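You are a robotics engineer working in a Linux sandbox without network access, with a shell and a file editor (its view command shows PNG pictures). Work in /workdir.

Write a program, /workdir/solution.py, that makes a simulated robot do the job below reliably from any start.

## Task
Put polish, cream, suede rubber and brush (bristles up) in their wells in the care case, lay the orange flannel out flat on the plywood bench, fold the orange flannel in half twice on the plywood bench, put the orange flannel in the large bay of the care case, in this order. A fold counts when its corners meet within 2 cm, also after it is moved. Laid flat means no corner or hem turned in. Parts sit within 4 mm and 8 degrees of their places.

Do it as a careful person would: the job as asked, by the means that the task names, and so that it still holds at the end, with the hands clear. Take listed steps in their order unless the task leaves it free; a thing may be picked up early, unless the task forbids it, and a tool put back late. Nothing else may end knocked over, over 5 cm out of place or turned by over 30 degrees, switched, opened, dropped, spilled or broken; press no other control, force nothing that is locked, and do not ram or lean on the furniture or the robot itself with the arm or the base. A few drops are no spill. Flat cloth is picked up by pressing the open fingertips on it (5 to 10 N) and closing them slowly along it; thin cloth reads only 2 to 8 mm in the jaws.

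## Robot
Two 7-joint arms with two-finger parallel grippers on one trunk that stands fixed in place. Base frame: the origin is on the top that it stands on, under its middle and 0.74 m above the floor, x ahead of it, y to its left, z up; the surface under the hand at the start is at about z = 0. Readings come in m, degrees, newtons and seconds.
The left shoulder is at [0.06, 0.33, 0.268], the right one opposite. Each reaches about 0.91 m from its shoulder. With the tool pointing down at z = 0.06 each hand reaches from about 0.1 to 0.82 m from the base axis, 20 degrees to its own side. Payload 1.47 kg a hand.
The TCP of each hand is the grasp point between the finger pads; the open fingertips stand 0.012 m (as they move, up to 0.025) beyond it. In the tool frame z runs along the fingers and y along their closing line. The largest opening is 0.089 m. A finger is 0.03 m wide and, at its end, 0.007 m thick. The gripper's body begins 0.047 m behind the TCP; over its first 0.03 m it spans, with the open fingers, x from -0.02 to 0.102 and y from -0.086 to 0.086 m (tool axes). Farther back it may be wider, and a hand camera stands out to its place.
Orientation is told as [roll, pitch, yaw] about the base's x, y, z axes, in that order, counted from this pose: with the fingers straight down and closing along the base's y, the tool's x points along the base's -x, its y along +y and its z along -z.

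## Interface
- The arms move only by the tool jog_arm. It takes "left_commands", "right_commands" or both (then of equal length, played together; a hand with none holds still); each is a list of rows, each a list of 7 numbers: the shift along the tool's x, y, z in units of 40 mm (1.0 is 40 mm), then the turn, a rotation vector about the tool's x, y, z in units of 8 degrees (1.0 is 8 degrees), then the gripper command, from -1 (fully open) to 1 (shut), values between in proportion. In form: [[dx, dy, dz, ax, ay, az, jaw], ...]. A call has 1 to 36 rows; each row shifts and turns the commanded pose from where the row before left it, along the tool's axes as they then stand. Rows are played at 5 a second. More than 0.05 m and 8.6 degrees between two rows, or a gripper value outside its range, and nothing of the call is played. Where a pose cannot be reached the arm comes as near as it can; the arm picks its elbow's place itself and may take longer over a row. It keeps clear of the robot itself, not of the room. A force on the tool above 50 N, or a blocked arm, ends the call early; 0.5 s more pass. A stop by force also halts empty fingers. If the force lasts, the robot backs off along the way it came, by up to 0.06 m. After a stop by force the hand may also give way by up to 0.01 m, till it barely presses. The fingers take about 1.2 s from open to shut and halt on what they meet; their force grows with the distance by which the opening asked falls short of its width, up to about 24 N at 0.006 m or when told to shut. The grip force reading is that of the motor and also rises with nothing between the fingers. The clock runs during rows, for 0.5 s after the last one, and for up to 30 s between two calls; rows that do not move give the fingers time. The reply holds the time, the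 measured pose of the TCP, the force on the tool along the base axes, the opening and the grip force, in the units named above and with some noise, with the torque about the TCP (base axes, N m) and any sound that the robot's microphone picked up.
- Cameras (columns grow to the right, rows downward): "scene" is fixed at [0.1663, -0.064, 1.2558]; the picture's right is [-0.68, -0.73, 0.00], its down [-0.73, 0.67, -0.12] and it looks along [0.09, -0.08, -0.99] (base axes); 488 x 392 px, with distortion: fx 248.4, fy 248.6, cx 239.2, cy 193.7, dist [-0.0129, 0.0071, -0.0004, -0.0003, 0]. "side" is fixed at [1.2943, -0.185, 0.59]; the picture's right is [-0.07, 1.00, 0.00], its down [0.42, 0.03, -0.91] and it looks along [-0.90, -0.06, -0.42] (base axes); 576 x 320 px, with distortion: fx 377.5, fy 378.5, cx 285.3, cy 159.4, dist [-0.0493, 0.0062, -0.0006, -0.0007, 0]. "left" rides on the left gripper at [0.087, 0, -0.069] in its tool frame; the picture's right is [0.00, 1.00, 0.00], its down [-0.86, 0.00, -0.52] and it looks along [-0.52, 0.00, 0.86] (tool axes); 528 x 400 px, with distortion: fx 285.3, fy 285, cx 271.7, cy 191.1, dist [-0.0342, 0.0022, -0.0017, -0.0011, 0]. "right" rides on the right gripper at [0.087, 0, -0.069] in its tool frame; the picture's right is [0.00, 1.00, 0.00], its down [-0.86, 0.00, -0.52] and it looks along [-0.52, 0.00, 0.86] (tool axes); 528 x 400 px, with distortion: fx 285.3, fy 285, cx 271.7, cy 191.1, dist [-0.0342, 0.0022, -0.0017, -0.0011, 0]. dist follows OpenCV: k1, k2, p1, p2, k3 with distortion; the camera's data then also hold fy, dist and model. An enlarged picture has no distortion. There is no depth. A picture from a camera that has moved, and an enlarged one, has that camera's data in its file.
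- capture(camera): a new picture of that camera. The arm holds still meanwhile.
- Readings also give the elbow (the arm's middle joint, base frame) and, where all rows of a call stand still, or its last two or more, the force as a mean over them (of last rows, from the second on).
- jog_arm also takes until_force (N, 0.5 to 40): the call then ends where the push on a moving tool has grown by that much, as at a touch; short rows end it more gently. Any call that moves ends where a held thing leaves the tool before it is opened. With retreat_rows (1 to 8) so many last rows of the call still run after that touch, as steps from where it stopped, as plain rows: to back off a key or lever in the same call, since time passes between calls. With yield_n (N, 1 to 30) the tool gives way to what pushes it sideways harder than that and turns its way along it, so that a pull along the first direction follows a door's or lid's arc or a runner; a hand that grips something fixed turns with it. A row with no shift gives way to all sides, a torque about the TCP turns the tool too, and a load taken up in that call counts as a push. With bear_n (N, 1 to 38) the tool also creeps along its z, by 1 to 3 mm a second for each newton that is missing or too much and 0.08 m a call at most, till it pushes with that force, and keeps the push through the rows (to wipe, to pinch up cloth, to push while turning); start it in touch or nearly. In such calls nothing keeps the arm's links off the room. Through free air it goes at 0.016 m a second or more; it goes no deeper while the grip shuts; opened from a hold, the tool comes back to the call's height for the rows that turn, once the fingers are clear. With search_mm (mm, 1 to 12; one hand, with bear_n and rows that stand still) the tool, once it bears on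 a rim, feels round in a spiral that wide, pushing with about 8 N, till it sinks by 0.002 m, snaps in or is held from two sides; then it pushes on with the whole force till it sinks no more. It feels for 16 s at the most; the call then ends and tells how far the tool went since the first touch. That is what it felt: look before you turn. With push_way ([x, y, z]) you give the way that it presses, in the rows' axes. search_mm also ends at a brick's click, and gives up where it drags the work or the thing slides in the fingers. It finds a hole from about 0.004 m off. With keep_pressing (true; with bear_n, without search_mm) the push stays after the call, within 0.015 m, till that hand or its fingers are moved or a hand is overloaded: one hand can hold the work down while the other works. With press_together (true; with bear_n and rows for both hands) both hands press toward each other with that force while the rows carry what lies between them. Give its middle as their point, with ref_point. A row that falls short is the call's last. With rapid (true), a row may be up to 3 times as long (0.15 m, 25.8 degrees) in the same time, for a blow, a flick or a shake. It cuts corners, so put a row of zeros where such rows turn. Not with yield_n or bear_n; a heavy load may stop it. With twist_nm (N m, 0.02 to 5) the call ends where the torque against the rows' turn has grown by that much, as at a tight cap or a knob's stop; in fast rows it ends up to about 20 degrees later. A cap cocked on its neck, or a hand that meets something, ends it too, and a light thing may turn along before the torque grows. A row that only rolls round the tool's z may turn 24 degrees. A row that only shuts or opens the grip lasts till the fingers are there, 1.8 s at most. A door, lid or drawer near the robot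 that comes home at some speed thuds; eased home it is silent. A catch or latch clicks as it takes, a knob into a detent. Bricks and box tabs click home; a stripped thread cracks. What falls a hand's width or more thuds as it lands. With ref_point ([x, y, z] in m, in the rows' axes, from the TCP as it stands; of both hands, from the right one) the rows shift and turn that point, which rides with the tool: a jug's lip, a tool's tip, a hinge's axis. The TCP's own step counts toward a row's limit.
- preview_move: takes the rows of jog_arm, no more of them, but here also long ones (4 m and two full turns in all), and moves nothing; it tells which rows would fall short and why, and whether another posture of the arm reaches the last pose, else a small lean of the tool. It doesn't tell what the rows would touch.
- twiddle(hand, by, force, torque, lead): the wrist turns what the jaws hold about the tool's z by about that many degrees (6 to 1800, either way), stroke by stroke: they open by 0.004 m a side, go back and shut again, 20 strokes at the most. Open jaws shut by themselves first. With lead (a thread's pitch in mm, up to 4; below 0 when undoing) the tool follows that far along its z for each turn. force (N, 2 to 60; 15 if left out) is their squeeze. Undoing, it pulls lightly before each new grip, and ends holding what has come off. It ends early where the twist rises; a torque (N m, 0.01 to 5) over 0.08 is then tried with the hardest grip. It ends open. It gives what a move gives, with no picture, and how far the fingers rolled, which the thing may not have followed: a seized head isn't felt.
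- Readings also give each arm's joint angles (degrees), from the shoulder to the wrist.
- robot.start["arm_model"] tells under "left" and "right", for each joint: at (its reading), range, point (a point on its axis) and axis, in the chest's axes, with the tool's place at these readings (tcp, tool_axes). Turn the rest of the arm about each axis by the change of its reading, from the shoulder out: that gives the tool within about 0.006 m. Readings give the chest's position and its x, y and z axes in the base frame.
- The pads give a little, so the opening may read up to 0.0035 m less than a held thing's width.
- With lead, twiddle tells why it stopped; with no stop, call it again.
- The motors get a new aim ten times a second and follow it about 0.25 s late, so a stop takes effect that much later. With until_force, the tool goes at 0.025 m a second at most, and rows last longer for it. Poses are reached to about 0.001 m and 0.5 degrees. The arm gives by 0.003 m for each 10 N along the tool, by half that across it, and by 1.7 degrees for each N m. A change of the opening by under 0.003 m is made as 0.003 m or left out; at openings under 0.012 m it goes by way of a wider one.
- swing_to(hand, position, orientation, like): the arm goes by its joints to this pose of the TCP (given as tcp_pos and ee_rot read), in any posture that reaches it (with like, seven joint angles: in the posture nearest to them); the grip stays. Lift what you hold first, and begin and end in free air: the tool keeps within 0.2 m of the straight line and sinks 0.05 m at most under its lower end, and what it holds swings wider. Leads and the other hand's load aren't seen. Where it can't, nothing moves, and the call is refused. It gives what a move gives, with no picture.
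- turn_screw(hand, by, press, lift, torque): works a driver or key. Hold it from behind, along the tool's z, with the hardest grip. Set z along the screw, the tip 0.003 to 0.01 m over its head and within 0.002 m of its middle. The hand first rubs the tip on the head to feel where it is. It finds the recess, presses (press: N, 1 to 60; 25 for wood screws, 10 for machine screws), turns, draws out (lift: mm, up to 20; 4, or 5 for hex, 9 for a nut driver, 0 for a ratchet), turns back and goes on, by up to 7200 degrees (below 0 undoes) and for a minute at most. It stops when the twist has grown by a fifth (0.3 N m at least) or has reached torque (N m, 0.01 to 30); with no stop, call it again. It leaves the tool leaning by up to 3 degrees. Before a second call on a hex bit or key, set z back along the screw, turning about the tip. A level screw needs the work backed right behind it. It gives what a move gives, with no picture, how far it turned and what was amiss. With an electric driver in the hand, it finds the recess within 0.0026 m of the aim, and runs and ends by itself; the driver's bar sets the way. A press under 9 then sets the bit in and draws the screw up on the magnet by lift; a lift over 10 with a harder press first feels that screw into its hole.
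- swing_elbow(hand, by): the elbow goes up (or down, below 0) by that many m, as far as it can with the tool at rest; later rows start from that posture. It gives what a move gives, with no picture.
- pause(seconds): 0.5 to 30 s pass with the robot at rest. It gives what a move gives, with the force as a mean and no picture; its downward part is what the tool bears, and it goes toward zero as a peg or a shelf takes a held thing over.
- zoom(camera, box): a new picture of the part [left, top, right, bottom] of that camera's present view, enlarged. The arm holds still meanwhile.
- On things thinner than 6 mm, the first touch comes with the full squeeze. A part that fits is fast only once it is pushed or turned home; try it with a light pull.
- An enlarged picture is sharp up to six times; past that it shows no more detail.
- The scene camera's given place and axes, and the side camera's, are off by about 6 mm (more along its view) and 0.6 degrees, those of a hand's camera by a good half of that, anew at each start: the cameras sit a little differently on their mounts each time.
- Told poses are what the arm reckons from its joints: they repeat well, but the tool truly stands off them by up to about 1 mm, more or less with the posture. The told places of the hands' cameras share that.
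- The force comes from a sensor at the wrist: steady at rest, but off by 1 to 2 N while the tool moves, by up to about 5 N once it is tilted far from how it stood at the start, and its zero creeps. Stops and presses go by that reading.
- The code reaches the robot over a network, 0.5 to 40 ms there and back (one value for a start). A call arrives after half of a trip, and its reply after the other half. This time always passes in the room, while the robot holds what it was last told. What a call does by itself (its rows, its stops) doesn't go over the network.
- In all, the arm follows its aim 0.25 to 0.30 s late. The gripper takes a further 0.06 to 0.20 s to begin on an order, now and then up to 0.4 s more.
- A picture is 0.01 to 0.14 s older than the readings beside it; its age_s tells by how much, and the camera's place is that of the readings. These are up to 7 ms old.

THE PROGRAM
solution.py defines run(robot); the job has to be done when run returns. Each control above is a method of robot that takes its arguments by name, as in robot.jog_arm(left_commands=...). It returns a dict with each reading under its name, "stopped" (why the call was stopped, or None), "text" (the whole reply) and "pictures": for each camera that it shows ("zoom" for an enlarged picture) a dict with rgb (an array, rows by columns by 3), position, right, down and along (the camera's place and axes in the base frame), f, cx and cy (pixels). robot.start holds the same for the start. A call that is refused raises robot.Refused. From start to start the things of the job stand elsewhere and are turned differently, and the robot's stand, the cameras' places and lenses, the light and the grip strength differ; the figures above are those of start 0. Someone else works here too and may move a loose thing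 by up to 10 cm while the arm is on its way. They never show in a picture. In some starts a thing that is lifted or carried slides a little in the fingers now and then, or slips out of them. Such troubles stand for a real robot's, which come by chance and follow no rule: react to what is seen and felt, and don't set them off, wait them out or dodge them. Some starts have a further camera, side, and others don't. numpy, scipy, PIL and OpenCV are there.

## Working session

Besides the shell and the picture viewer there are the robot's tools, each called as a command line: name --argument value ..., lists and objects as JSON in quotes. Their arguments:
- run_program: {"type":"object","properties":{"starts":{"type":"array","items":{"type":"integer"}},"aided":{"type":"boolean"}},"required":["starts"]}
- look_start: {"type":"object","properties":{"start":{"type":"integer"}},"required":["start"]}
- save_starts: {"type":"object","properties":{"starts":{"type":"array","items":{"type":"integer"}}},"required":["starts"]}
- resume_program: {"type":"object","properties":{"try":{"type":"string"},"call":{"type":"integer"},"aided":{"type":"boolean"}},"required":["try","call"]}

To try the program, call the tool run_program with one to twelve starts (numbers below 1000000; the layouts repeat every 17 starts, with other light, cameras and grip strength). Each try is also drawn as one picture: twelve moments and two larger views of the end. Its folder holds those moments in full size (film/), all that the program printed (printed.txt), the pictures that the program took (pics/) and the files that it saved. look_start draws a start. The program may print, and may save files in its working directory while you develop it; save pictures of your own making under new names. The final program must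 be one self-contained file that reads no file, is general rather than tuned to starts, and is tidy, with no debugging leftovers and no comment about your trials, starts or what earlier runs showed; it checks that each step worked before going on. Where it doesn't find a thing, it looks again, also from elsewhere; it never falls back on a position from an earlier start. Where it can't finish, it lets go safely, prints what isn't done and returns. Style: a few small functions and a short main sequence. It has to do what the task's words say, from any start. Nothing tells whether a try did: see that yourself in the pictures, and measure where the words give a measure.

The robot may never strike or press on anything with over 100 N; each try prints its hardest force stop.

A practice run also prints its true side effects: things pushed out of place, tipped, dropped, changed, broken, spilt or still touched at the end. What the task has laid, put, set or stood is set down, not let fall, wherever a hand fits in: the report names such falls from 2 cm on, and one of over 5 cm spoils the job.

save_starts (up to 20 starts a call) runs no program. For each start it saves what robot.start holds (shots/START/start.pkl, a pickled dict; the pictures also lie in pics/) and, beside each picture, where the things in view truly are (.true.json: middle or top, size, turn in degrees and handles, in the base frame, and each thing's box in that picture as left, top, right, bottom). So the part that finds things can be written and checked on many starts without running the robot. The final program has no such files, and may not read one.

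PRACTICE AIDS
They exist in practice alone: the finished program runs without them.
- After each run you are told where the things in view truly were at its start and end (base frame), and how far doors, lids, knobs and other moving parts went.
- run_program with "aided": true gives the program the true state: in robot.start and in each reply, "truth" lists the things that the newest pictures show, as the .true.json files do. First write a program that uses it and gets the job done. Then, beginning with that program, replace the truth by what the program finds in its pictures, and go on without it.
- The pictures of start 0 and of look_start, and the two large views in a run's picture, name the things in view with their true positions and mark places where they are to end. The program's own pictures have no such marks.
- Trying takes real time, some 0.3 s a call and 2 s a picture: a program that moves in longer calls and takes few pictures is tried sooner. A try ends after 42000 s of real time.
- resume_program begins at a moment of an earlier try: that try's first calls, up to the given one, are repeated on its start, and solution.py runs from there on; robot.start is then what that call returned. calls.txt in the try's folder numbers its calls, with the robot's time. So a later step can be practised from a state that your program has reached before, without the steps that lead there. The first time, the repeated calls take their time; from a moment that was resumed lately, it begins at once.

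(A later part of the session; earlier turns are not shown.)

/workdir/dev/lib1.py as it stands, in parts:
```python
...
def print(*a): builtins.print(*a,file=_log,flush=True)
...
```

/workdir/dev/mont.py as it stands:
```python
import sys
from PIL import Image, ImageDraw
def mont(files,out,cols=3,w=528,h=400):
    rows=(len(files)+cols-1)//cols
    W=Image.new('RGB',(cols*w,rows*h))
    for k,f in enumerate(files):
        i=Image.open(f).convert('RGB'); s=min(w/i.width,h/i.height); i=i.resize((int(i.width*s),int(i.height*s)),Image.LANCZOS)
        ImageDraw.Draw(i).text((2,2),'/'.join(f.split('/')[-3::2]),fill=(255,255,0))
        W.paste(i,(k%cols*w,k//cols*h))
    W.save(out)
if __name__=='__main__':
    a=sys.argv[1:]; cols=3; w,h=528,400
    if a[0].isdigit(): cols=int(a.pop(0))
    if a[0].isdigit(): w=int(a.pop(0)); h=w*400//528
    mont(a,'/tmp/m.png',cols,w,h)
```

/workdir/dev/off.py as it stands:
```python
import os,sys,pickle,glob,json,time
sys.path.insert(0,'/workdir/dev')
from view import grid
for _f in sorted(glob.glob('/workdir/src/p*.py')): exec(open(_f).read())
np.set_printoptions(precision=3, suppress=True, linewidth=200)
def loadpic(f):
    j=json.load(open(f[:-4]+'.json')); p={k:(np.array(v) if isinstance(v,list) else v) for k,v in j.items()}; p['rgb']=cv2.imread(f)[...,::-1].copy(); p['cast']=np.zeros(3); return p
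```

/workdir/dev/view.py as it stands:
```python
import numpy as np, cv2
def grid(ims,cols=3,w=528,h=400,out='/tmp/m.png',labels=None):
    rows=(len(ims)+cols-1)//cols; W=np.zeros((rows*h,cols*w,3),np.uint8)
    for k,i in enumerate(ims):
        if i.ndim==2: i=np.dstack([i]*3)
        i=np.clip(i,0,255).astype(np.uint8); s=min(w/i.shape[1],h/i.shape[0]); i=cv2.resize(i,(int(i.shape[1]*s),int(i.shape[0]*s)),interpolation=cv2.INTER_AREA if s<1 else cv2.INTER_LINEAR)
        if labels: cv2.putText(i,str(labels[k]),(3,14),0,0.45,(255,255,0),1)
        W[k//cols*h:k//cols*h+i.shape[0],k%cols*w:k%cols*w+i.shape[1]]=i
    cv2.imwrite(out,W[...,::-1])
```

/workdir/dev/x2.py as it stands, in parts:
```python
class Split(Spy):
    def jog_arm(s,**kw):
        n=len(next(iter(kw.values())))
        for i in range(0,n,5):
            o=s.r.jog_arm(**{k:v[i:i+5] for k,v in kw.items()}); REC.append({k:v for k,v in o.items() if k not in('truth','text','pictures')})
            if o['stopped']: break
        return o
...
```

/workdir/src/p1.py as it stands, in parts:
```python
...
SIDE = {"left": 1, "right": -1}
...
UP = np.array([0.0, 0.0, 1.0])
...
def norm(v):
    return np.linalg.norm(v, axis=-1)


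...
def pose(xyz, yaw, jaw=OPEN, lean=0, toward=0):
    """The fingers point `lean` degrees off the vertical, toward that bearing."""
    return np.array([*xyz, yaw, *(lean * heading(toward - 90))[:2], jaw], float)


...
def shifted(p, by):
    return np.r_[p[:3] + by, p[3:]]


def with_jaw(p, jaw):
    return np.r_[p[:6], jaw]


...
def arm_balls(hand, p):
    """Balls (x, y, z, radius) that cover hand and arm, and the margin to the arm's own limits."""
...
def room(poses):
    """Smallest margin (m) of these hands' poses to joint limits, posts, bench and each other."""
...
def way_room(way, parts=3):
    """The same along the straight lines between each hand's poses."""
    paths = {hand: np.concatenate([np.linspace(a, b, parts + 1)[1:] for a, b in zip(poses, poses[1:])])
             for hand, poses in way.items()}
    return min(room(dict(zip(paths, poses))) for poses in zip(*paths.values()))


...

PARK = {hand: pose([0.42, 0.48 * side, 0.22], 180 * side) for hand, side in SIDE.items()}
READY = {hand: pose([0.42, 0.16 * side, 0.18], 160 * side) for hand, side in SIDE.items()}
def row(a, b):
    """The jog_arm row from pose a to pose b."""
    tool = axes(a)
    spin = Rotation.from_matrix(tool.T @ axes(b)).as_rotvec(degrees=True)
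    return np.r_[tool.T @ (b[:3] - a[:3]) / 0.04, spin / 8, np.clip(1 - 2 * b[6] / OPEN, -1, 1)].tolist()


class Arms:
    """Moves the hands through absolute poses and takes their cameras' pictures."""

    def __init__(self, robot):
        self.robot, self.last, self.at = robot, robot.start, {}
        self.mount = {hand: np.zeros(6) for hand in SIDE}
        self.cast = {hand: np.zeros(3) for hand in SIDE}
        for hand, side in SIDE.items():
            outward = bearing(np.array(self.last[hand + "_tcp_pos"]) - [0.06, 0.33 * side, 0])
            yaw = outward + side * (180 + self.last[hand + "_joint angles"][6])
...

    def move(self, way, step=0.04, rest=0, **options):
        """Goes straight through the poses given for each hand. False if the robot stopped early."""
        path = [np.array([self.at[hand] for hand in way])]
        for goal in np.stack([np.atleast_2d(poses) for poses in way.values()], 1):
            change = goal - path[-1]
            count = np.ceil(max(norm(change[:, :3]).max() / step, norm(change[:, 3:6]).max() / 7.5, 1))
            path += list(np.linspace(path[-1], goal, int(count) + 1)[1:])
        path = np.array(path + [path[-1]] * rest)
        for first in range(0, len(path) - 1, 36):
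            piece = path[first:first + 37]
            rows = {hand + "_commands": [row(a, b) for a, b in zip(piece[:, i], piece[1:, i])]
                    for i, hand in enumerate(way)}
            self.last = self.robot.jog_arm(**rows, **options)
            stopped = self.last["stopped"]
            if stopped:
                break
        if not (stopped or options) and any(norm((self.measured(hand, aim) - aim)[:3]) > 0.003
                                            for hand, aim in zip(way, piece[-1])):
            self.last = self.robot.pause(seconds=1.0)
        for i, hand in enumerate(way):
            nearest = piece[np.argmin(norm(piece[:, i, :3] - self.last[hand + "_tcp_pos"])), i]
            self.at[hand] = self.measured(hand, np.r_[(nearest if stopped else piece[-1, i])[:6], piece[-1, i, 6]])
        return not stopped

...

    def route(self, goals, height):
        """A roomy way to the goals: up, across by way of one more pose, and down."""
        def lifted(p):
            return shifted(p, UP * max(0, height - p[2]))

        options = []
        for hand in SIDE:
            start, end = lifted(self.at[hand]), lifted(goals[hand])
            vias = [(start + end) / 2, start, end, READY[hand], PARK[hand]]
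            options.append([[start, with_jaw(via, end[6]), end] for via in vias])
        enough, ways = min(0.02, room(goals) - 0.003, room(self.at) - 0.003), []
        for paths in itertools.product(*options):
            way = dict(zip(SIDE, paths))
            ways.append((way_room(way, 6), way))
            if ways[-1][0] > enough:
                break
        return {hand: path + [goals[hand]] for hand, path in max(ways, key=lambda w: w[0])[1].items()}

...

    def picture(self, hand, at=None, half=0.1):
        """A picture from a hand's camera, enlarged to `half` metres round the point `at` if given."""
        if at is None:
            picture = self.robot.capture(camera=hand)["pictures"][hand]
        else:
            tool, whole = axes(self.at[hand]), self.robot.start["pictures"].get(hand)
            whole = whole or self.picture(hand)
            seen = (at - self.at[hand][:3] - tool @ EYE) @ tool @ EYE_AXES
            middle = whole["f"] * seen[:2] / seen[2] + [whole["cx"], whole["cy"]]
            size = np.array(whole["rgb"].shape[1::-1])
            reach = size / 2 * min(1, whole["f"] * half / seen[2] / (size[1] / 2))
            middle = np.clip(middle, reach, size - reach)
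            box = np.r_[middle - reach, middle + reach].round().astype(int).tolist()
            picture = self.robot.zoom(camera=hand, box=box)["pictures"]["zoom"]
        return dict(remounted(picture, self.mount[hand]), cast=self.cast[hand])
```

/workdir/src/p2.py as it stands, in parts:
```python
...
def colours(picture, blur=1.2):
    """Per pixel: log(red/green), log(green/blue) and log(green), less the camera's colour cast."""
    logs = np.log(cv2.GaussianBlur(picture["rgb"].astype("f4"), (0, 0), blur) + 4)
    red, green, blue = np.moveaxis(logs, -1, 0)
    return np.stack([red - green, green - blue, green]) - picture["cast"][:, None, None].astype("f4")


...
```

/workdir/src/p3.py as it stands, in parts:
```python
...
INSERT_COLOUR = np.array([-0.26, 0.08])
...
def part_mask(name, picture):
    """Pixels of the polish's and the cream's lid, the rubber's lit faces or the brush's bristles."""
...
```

```bash
cd /workdir; cut -c1-900 runs/013_start6/log.txt
```

```text
PREV left [  0.1607  -0.2122   0.1738 200.      -2.7      7.5   ] 4 0.4s {'stopped': None, 'left hand would fall short': 'row 4 (row 4: the arm would meet the other arm; short by 0.028 m and 3.0 degrees; no clear posture reaches the last pose from here; it does with the tool turned by [-28.0, -10.0, 4.0] degrees about the base axes)', 'truth': [{'name': 'red polish tin', 'centre': [0.222, -0.315, 0.025], 'size': [0.054, 0.054, 0.025], 'yaw': 90.0, 'tilt': 0, 'foot_top_z': [0.012, 0.037]}, {'name': 'blue cream jar', 'centre': [0.138, 0.018, 0.021], 'size': [0.04, 0.04, 0.042], 'yaw': 156.0, 'tilt': 0, 'foot_top_z': [0.0, 0.042]}, {'name': 'shoe brush', 'centre': [0.222, -0.195, 0.028], 'size': [0.114, 0.034, 0.032], 'yaw': 90.0, 'tilt': 0, 'foot_top_z': [0.012, 0.044]}, {'name': 'grey suede rubber',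 'centre': [0.138, -0.055, 0.016], 'size': [0.05, 0.032, 0.024], 'yaw': -90.0, 'tilt': 90, 
PREV left [  0.2128  -0.3072   0.1738 -40.      -5.1     -6.1   ] 4 0.5s {'stopped': None, 'left hand would fall short': 'row 4 (row 4: the arm would meet the other arm; short by 0.104 m and 40.0 degrees; no clear posture reaches the last pose from here; it does with the tool turned by [-23.0, 19.0, -4.0] degrees about the base axes)', 'truth': [{'name': 'red polish tin', 'centre': [0.222, -0.315, 0.025], 'size': [0.054, 0.054, 0.025], 'yaw': 90.0, 'tilt': 0, 'foot_top_z': [0.012, 0.037]}, {'name': 'blue cream jar', 'centre': [0.138, 0.018, 0.021], 'size': [0.04, 0.04, 0.042], 'yaw': 156.0, 'tilt': 0, 'foot_top_z': [0.0, 0.042]}, {'name': 'shoe brush', 'centre': [0.222, -0.195, 0.028], 'size': [0.114, 0.034, 0.032], 'yaw': 90.0, 'tilt': 0, 'foot_top_z': [0.012, 0.044]}, {'name': 'grey suede rubber', 'centre': [0.138, -0.055, 0.016], 'size': [0.05, 0.032, 0.024], 'yaw': -90.0, 'tilt': 90,
PREV left [ 0.2001 -0.1498  0.2237 60.     -4.3     2.5   ] 4 0.3s {'stopped': None, 'left hand would fall short': 'row 4 (row 4: the arm would meet the other arm; short by 0.007 m and 2.0 degrees; no clear posture reaches the last pose from here; it does with the tool turned by [-14.0, -4.0, 1.0] degrees about the base axes)', 'truth': [{'name': 'red polish tin', 'centre': [0.222, -0.315, 0.025], 'size': [0.054, 0.054, 0.025], 'yaw': 90.0, 'tilt': 0, 'foot_top_z': [0.012, 0.037]}, {'name': 'blue cream jar', 'centre': [0.138, 0.018, 0.021], 'size': [0.04, 0.04, 0.042], 'yaw': 156.0, 'tilt': 0, 'foot_top_z': [0.0, 0.042]}, {'name': 'shoe brush', 'centre': [0.222, -0.195, 0.028], 'size': [0.114, 0.034, 0.032], 'yaw': 90.0, 'tilt': 0, 'foot_top_z': [0.012, 0.044]}, {'name': 'grey suede rubber', 'centre':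 [0.138, -0.055, 0.016], 'size': [0.05, 0.032, 0.024], 'yaw': -90.0, 'tilt': 90, 'foot_t
PREV left [ 0.22 -0.32  0.05 90.    0.   -0.  ] 4 0.1s {'stopped': None, 'every row is in reach': '', 'truth': [{'name': 'red polish tin', 'centre': [0.222, -0.315, 0.025], 'size': [0.054, 0.054, 0.025], 'yaw': 90.0, 'tilt': 0, 'foot_top_z': [0.012, 0.037]}, {'name': 'blue cream jar', 'centre': [0.138, 0.018, 0.021], 'size': [0.04, 0.04, 0.042], 'yaw': 156.0, 'tilt': 0, 'foot_top_z': [0.0, 0.042]}, {'name': 'shoe brush', 'centre': [0.222, -0.195, 0.028], 'size': [0.114, 0.034, 0.032], 'yaw': 90.0, 'tilt': 0, 'foot_top_z': [0.012, 0.044]}, {'name': 'grey suede rubber', 'centre': [0.138, -0.055, 0.016], 'size': [0.05, 0.032, 0.024], 'yaw': -90.0, 'tilt': 90, 'foot_top_z': [0.0, 0.032]}, {'name': 'orange flannel', 'centre': [0.274, 0.186, 0.016], 'corners': [[0.366, 0.256, 0.008], [0.18, 0.205, 0.01], [0.188, 0.116, 0.024], [0.352, 0.089, 0.003]], 'top_z': 0.054, 'own_corners': [[0.365, 0.1
PREV left [  0.1973  -0.1929   0.1137  90.3      0.     -16.5   ] 4 0.3s {'stopped': None, 'left hand would fall short': 'row 4 (row 4: the arm would meet the other arm; short by 0.021 m and 3.0 degrees; no clear posture reaches the last pose from here; it does with the tool turned by [-10.0, -11.0, -3.0] degrees about the base axes)', 'truth': [{'name': 'red polish tin', 'centre': [0.222, -0.315, 0.025], 'size': [0.054, 0.054, 0.025], 'yaw': 90.0, 'tilt': 0, 'foot_top_z': [0.012, 0.037]}, {'name': 'blue cream jar', 'centre': [0.138, 0.018, 0.021], 'size': [0.04, 0.04, 0.042], 'yaw': 156.0, 'tilt': 0, 'foot_top_z': [0.0, 0.042]}, {'name': 'shoe brush', 'centre': [0.222, -0.195, 0.028], 'size': [0.114, 0.034, 0.032], 'yaw': 90.0, 'tilt': 0, 'foot_top_z': [0.012, 0.044]}, {'name': 'grey suede rubber',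 'centre': [0.138, -0.055, 0.016], 'size': [0.05, 0.032, 0.024], 'yaw': -90.0, 'tilt': 90,
REFUSED [  0.1607  -0.2122   0.1738 200.      -2.7      7.5   ] it found no way there; nothing moved
REFUSED [  0.2128  -0.3072   0.1738 -40.      -5.1     -6.1   ] it found no way there; nothing moved
REFUSED [ 0.2001 -0.1498  0.2237 60.     -4.3     2.5   ] it found no way there; nothing moved
SWING [ 0.22 -0.32  0.05 90.    0.   -0.  ] 2.3s 17.7 [ 0.0012  0.0008  0.0007  0.2999 -0.1005  0.0995  0.    ] [60.1, 54.0, 25.3, 70.0, -23.2, 60.8, -2.3] None 
REFUSED [  0.1973  -0.1929   0.1137  90.3      0.     -16.5   ] it found no way there; nothing moved
None
```

```bash
cd /workdir; python dev/mont.py 2 760 start0/pics/000_scene.png start0/pics/000_side.png; grep PREV runs/013_start6/log.txt | sed -n '4p' | grep -o "}\]}.*" | tail -c 500; python - <<E
import json
for t in json.load(open('/workdir/shots/0/pics/000_scene.true.json')) if isinstance(json.load(open('/workdir/shots/0/pics/000_scene.true.json')),list) else []: print(t['name'],t.get('centre') or t.get('top'),t.get('size'))
E
```

```text
}]} every row is in reach
```

View /tmp/m.png

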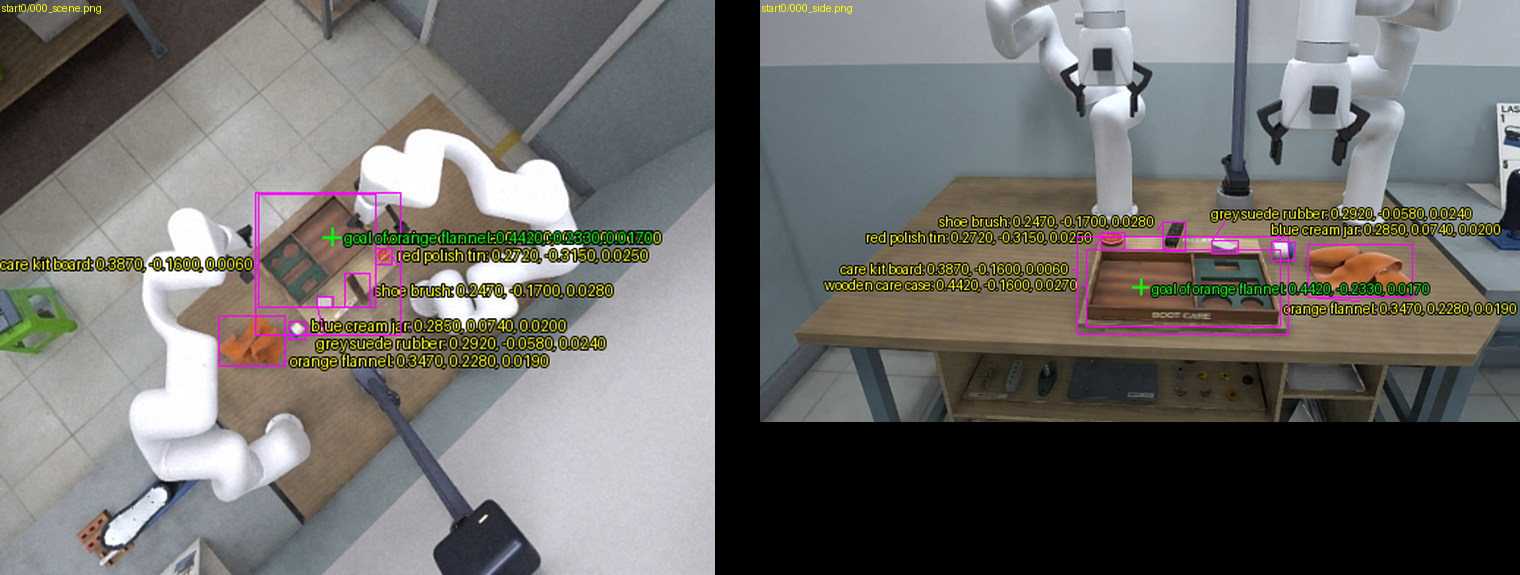

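```bash
cd /workdir; python - <<'E'
import re
def sub(f,a,b):
    s=open(f).read(); assert s.count(a)==1,(f,a,s.count(a)); open(f,'w').write(s.replace(a,b))
sub('src/p1.py','''PARK = {hand: pose([0.42, 0.48 * side, 0.22], 180 * side) for hand, side in SIDE.items()}''','''PARK = {"left": pose([0.42, 0.48, 0.22], 180), "right": pose([0.27, -0.69, 0.2], -220)}''')
sub('src/p1.py','''class Arms:
''','''def commands(hands, path):
    """The rows of each hand along a path of (step, hand, pose)."""
    return {hand + "_commands": [row(a, b) for a, b in zip(path[:, i], path[1:, i])] for i, hand in enumerate(hands)}


class Arms:
''')
sub('src/p1.py','''    def move(self, way, step=0.04, rest=0, **options):
        """Goes straight through the poses given for each hand. False if the robot stopped early."""
        path = [np.array([self.at[hand] for hand in way])]
        for goal in np.stack([np.atleast_2d(poses) for poses in way.values()], 1):
            change = goal - path[-1]
            count = np.ceil(max(norm(change[:, :3]).max() / step, norm(change[:, 3:6]).max() / 7.5, 1))
            path += list(np.linspace(path[-1], goal, int(count) + 1)[1:])
        path = np.array(path + [path[-1]] * rest)
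        for first in range(0, len(path) - 1, 36):
            piece = path[first:first + 37]
            rows = {hand + "_commands": [row(a, b) for a, b in zip(piece[:, i], piece[1:, i])]
                    for i, hand in enumerate(way)}
            self.last = self.robot.jog_arm(**rows, **options)
''','''    def path(self, way, step, degrees):
        """Both hands' poses in even steps from where they are through the poses of the way."""
        path = [np.array([self.at[hand] for hand in way])]
        for goal in np.stack([np.atleast_2d(poses) for poses in way.values()], 1):
            change = goal - path[-1]
            count = np.ceil(max(norm(change[:, :3]).max() / step, norm(change[:, 3:6]).max() / degrees, 1))
            path += list(np.linspace(path[-1], goal, int(count) + 1)[1:])
        return path

    def can_go(self, way):
        """Whether the robot itself finds every pose of the way in reach."""
        try:
            return "every row is in reach" in self.robot.preview_move(**commands(way, np.array(self.path(way, 1, 50))))
        except self.robot.Refused:
            return False

    def move(self, way, step=0.04, rest=0, **options):
        """Goes straight through the poses given for each hand. False if the robot stopped early."""
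        path = self.path(way, step, 7.5)
        path = np.array(path + [path[-1]] * rest)
        for first in range(0, len(path) - 1, 36):
            piece = path[first:first + 37]
            self.last = self.robot.jog_arm(**commands(way, piece), **options)
''')
s=open('src/p1.py').read()
a=s.index('    def route('); b=s.index('    def picture(')
s=s[:a]+'''    def route(self, goals, height, then=None):
        """A clear way to the goals: up, across by way of one more pose, down, and on through `then`; or None."""
        def lifted(p):
            return shifted(p, UP * max(0, height - p[2]))

        options = []
        for hand in SIDE:
            start, end = lifted(self.at[hand]), lifted(goals[hand])
            middle = (start + end) / 2
            vias = [middle, shifted(middle, [0.1, 0, 0]), start, end, READY[hand], PARK[hand]]
            options.append([[start, with_jaw(via, end[6]), end] for via in vias])
        enough, tight = min(0.02, room(goals) - 0.003, room(self.at) - 0.003), []

        def roomy_first():
            for paths in itertools.product(*options):
                way = dict(zip(SIDE, paths))
                margin = way_room(way, 6)
                if margin > enough:
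                    yield way
                else:
                    tight.append((margin, way))
            yield from (way for margin, way in sorted(tight, key=lambda t: -t[0]) if margin > enough - 0.03)

        for way in itertools.islice(roomy_first(), 4):
            way = {hand: path + [goals[hand]] for hand, path in way.items()}
            if self.can_go({hand: path + list((then or {}).get(hand, [path[-1]] * len(next(iter(then.values()))))
                                              if then else []) for hand, path in way.items()}):
                return way
        return None

    def travel(self, goals, height=0.12):
        """Takes hands to these poses through free air; a hand with no goal parks. False if they can't get there."""
        goals = {**{hand: with_jaw(PARK[hand], self.at[hand][6]) for hand in SIDE}, **goals}
        way = self.route(goals, height)
        if not (way and self.move(way)):
            return False
        for hand in SIDE:
            sag = arm_balls(hand, self.at[hand])[0][-4, 2] - self.last[hand + "_elbow"][2]
            if sag > 0.03:
                self.last = self.robot.swing_elbow(hand=hand, by=sag)
        return all(norm((self.at[hand] - goals[hand])[:3]) < 0.008 for hand in SIDE)

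'''+s[b:]
open('src/p1.py','w').write(s)
E
cat > /tmp/t.py <<'E'
exec(open('/workdir/dev/off.py').read())
ims=[]
def m2(picture):
    rg, gb, light = colours(picture)
    light = light - np.median(light)
    mask=(light + 1.3*np.maximum(0, rg+gb-0.12) < -0.12) & (np.abs(rg - 0.06) < 0.17) & (np.abs(gb - 0.04) < 0.15)
    millimetre = picture["f"] * 0.001 / picture["position"][2]
    for operation, size in ((cv2.MORPH_CLOSE, 3), (cv2.MORPH_OPEN, 6)):
        disc = cv2.getStructuringElement(cv2.MORPH_ELLIPSE, (int(size * millimetre) | 1,) * 2)
        mask = cv2.morphologyEx(mask.astype("u1"), operation, disc)
    return mask>0
P=[]
for f in (378,380,382):
    p=loadpic('/workdir/runs/012_start6/pics/%d_zoom.png'%f)
    q=loadpic('/workdir/runs/012_start6/pics/005_zoom.png'); c=colours(q); g=(c[0]<-0.12)&(c[1]>-0.08)&(c[1]<0.3); p['cast']=np.r_[np.median(c[:2,g],1)-INSERT_COLOUR,0]; P.append(p)
for s in (0,1,2,4,6,7,8,11,12,13,15,16):
    D,T=pickle.load(open(f'/tmp/cal{s}.pkl','rb')); P+=[d[2] for d in D if d[0]=='shoe brush'][:3 if s in(6,16,1) else 1]
for p in P:
    im=p['rgb'].copy()
    for m,c in ((part_mask('brush',p),(255,0,0)),(m2(p),(0,255,0))):
        cv2.drawContours(im,cv2.findContours(m.astype('u1'),cv2.RETR_LIST,1)[0],-1,c,1)
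    ims.append(im[20:380,84:444])
grid(ims,7,250,250)
E
python /tmp/t.py
```

```text
(no output)
```

View /tmp/m.png

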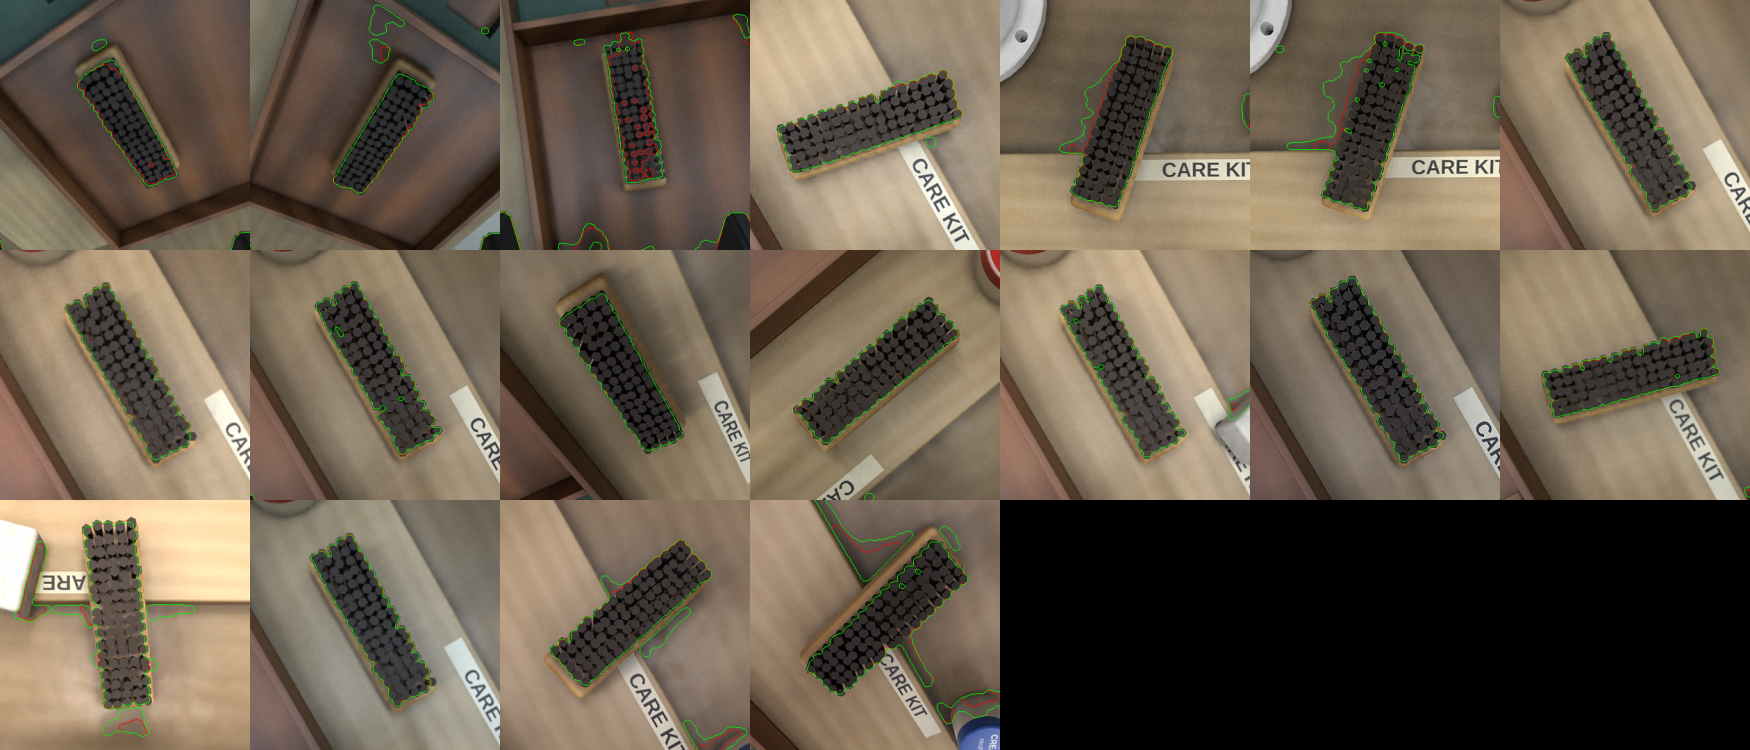

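```bash
cd /workdir; python - <<'E'
s=open('/tmp/t.py').read()
s=s.replace('''    for operation, size in''','''    rough=cv2.GaussianBlur(np.abs(light-cv2.GaussianBlur(light,(0,0),1.0*millimetre)),(0,0),1.5*millimetre)
    core=cv2.erode(part_mask('brush',picture).astype('u1'),np.ones((9,9)))>0
    print('%.2f'%millimetre,np.percentile(rough[core],[5,50]),np.percentile(rough,[30,60]),end=' | ')
    mask&=rough>0.022
    for operation, size in''')
open('/tmp/t.py','w').write(s)
E
python /tmp/t.py
```

```text
1.79 [0.011 0.093] [0.004 0.007] | 1.78 [0.012 0.1  ] [0.004 0.009] | 1.63 [0.007 0.023] [0.004 0.008] | 2.01 [0.033 0.097] [0.003 0.004] | 2.01 [0.039 0.113] [0.004 0.006] | 2.00 [0.02  0.074] [0.004 0.006] | 2.03 [0.018 0.085] [0.002 0.003] | 2.03 [0.026 0.07 ] [0.004 0.005] | 2.00 [0.016 0.083] [0.002 0.004] | 2.17 [0.086 0.173] [0.003 0.005] | 2.01 [0.023 0.091] [0.003 0.005] | 1.99 [0.022 0.074] [0.002 0.004] | 2.05 [0.035 0.11 ] [0.003 0.005] | 1.97 [0.025 0.072] [0.003 0.004] | 2.04 [0.014 0.051] [0.002 0.003] | 1.98 [0.02  0.071] [0.002 0.003] | 2.01 [0.011 0.094] [0.002 0.003] | 2.17 [0.007 0.134] [0.002 0.004] | 
```

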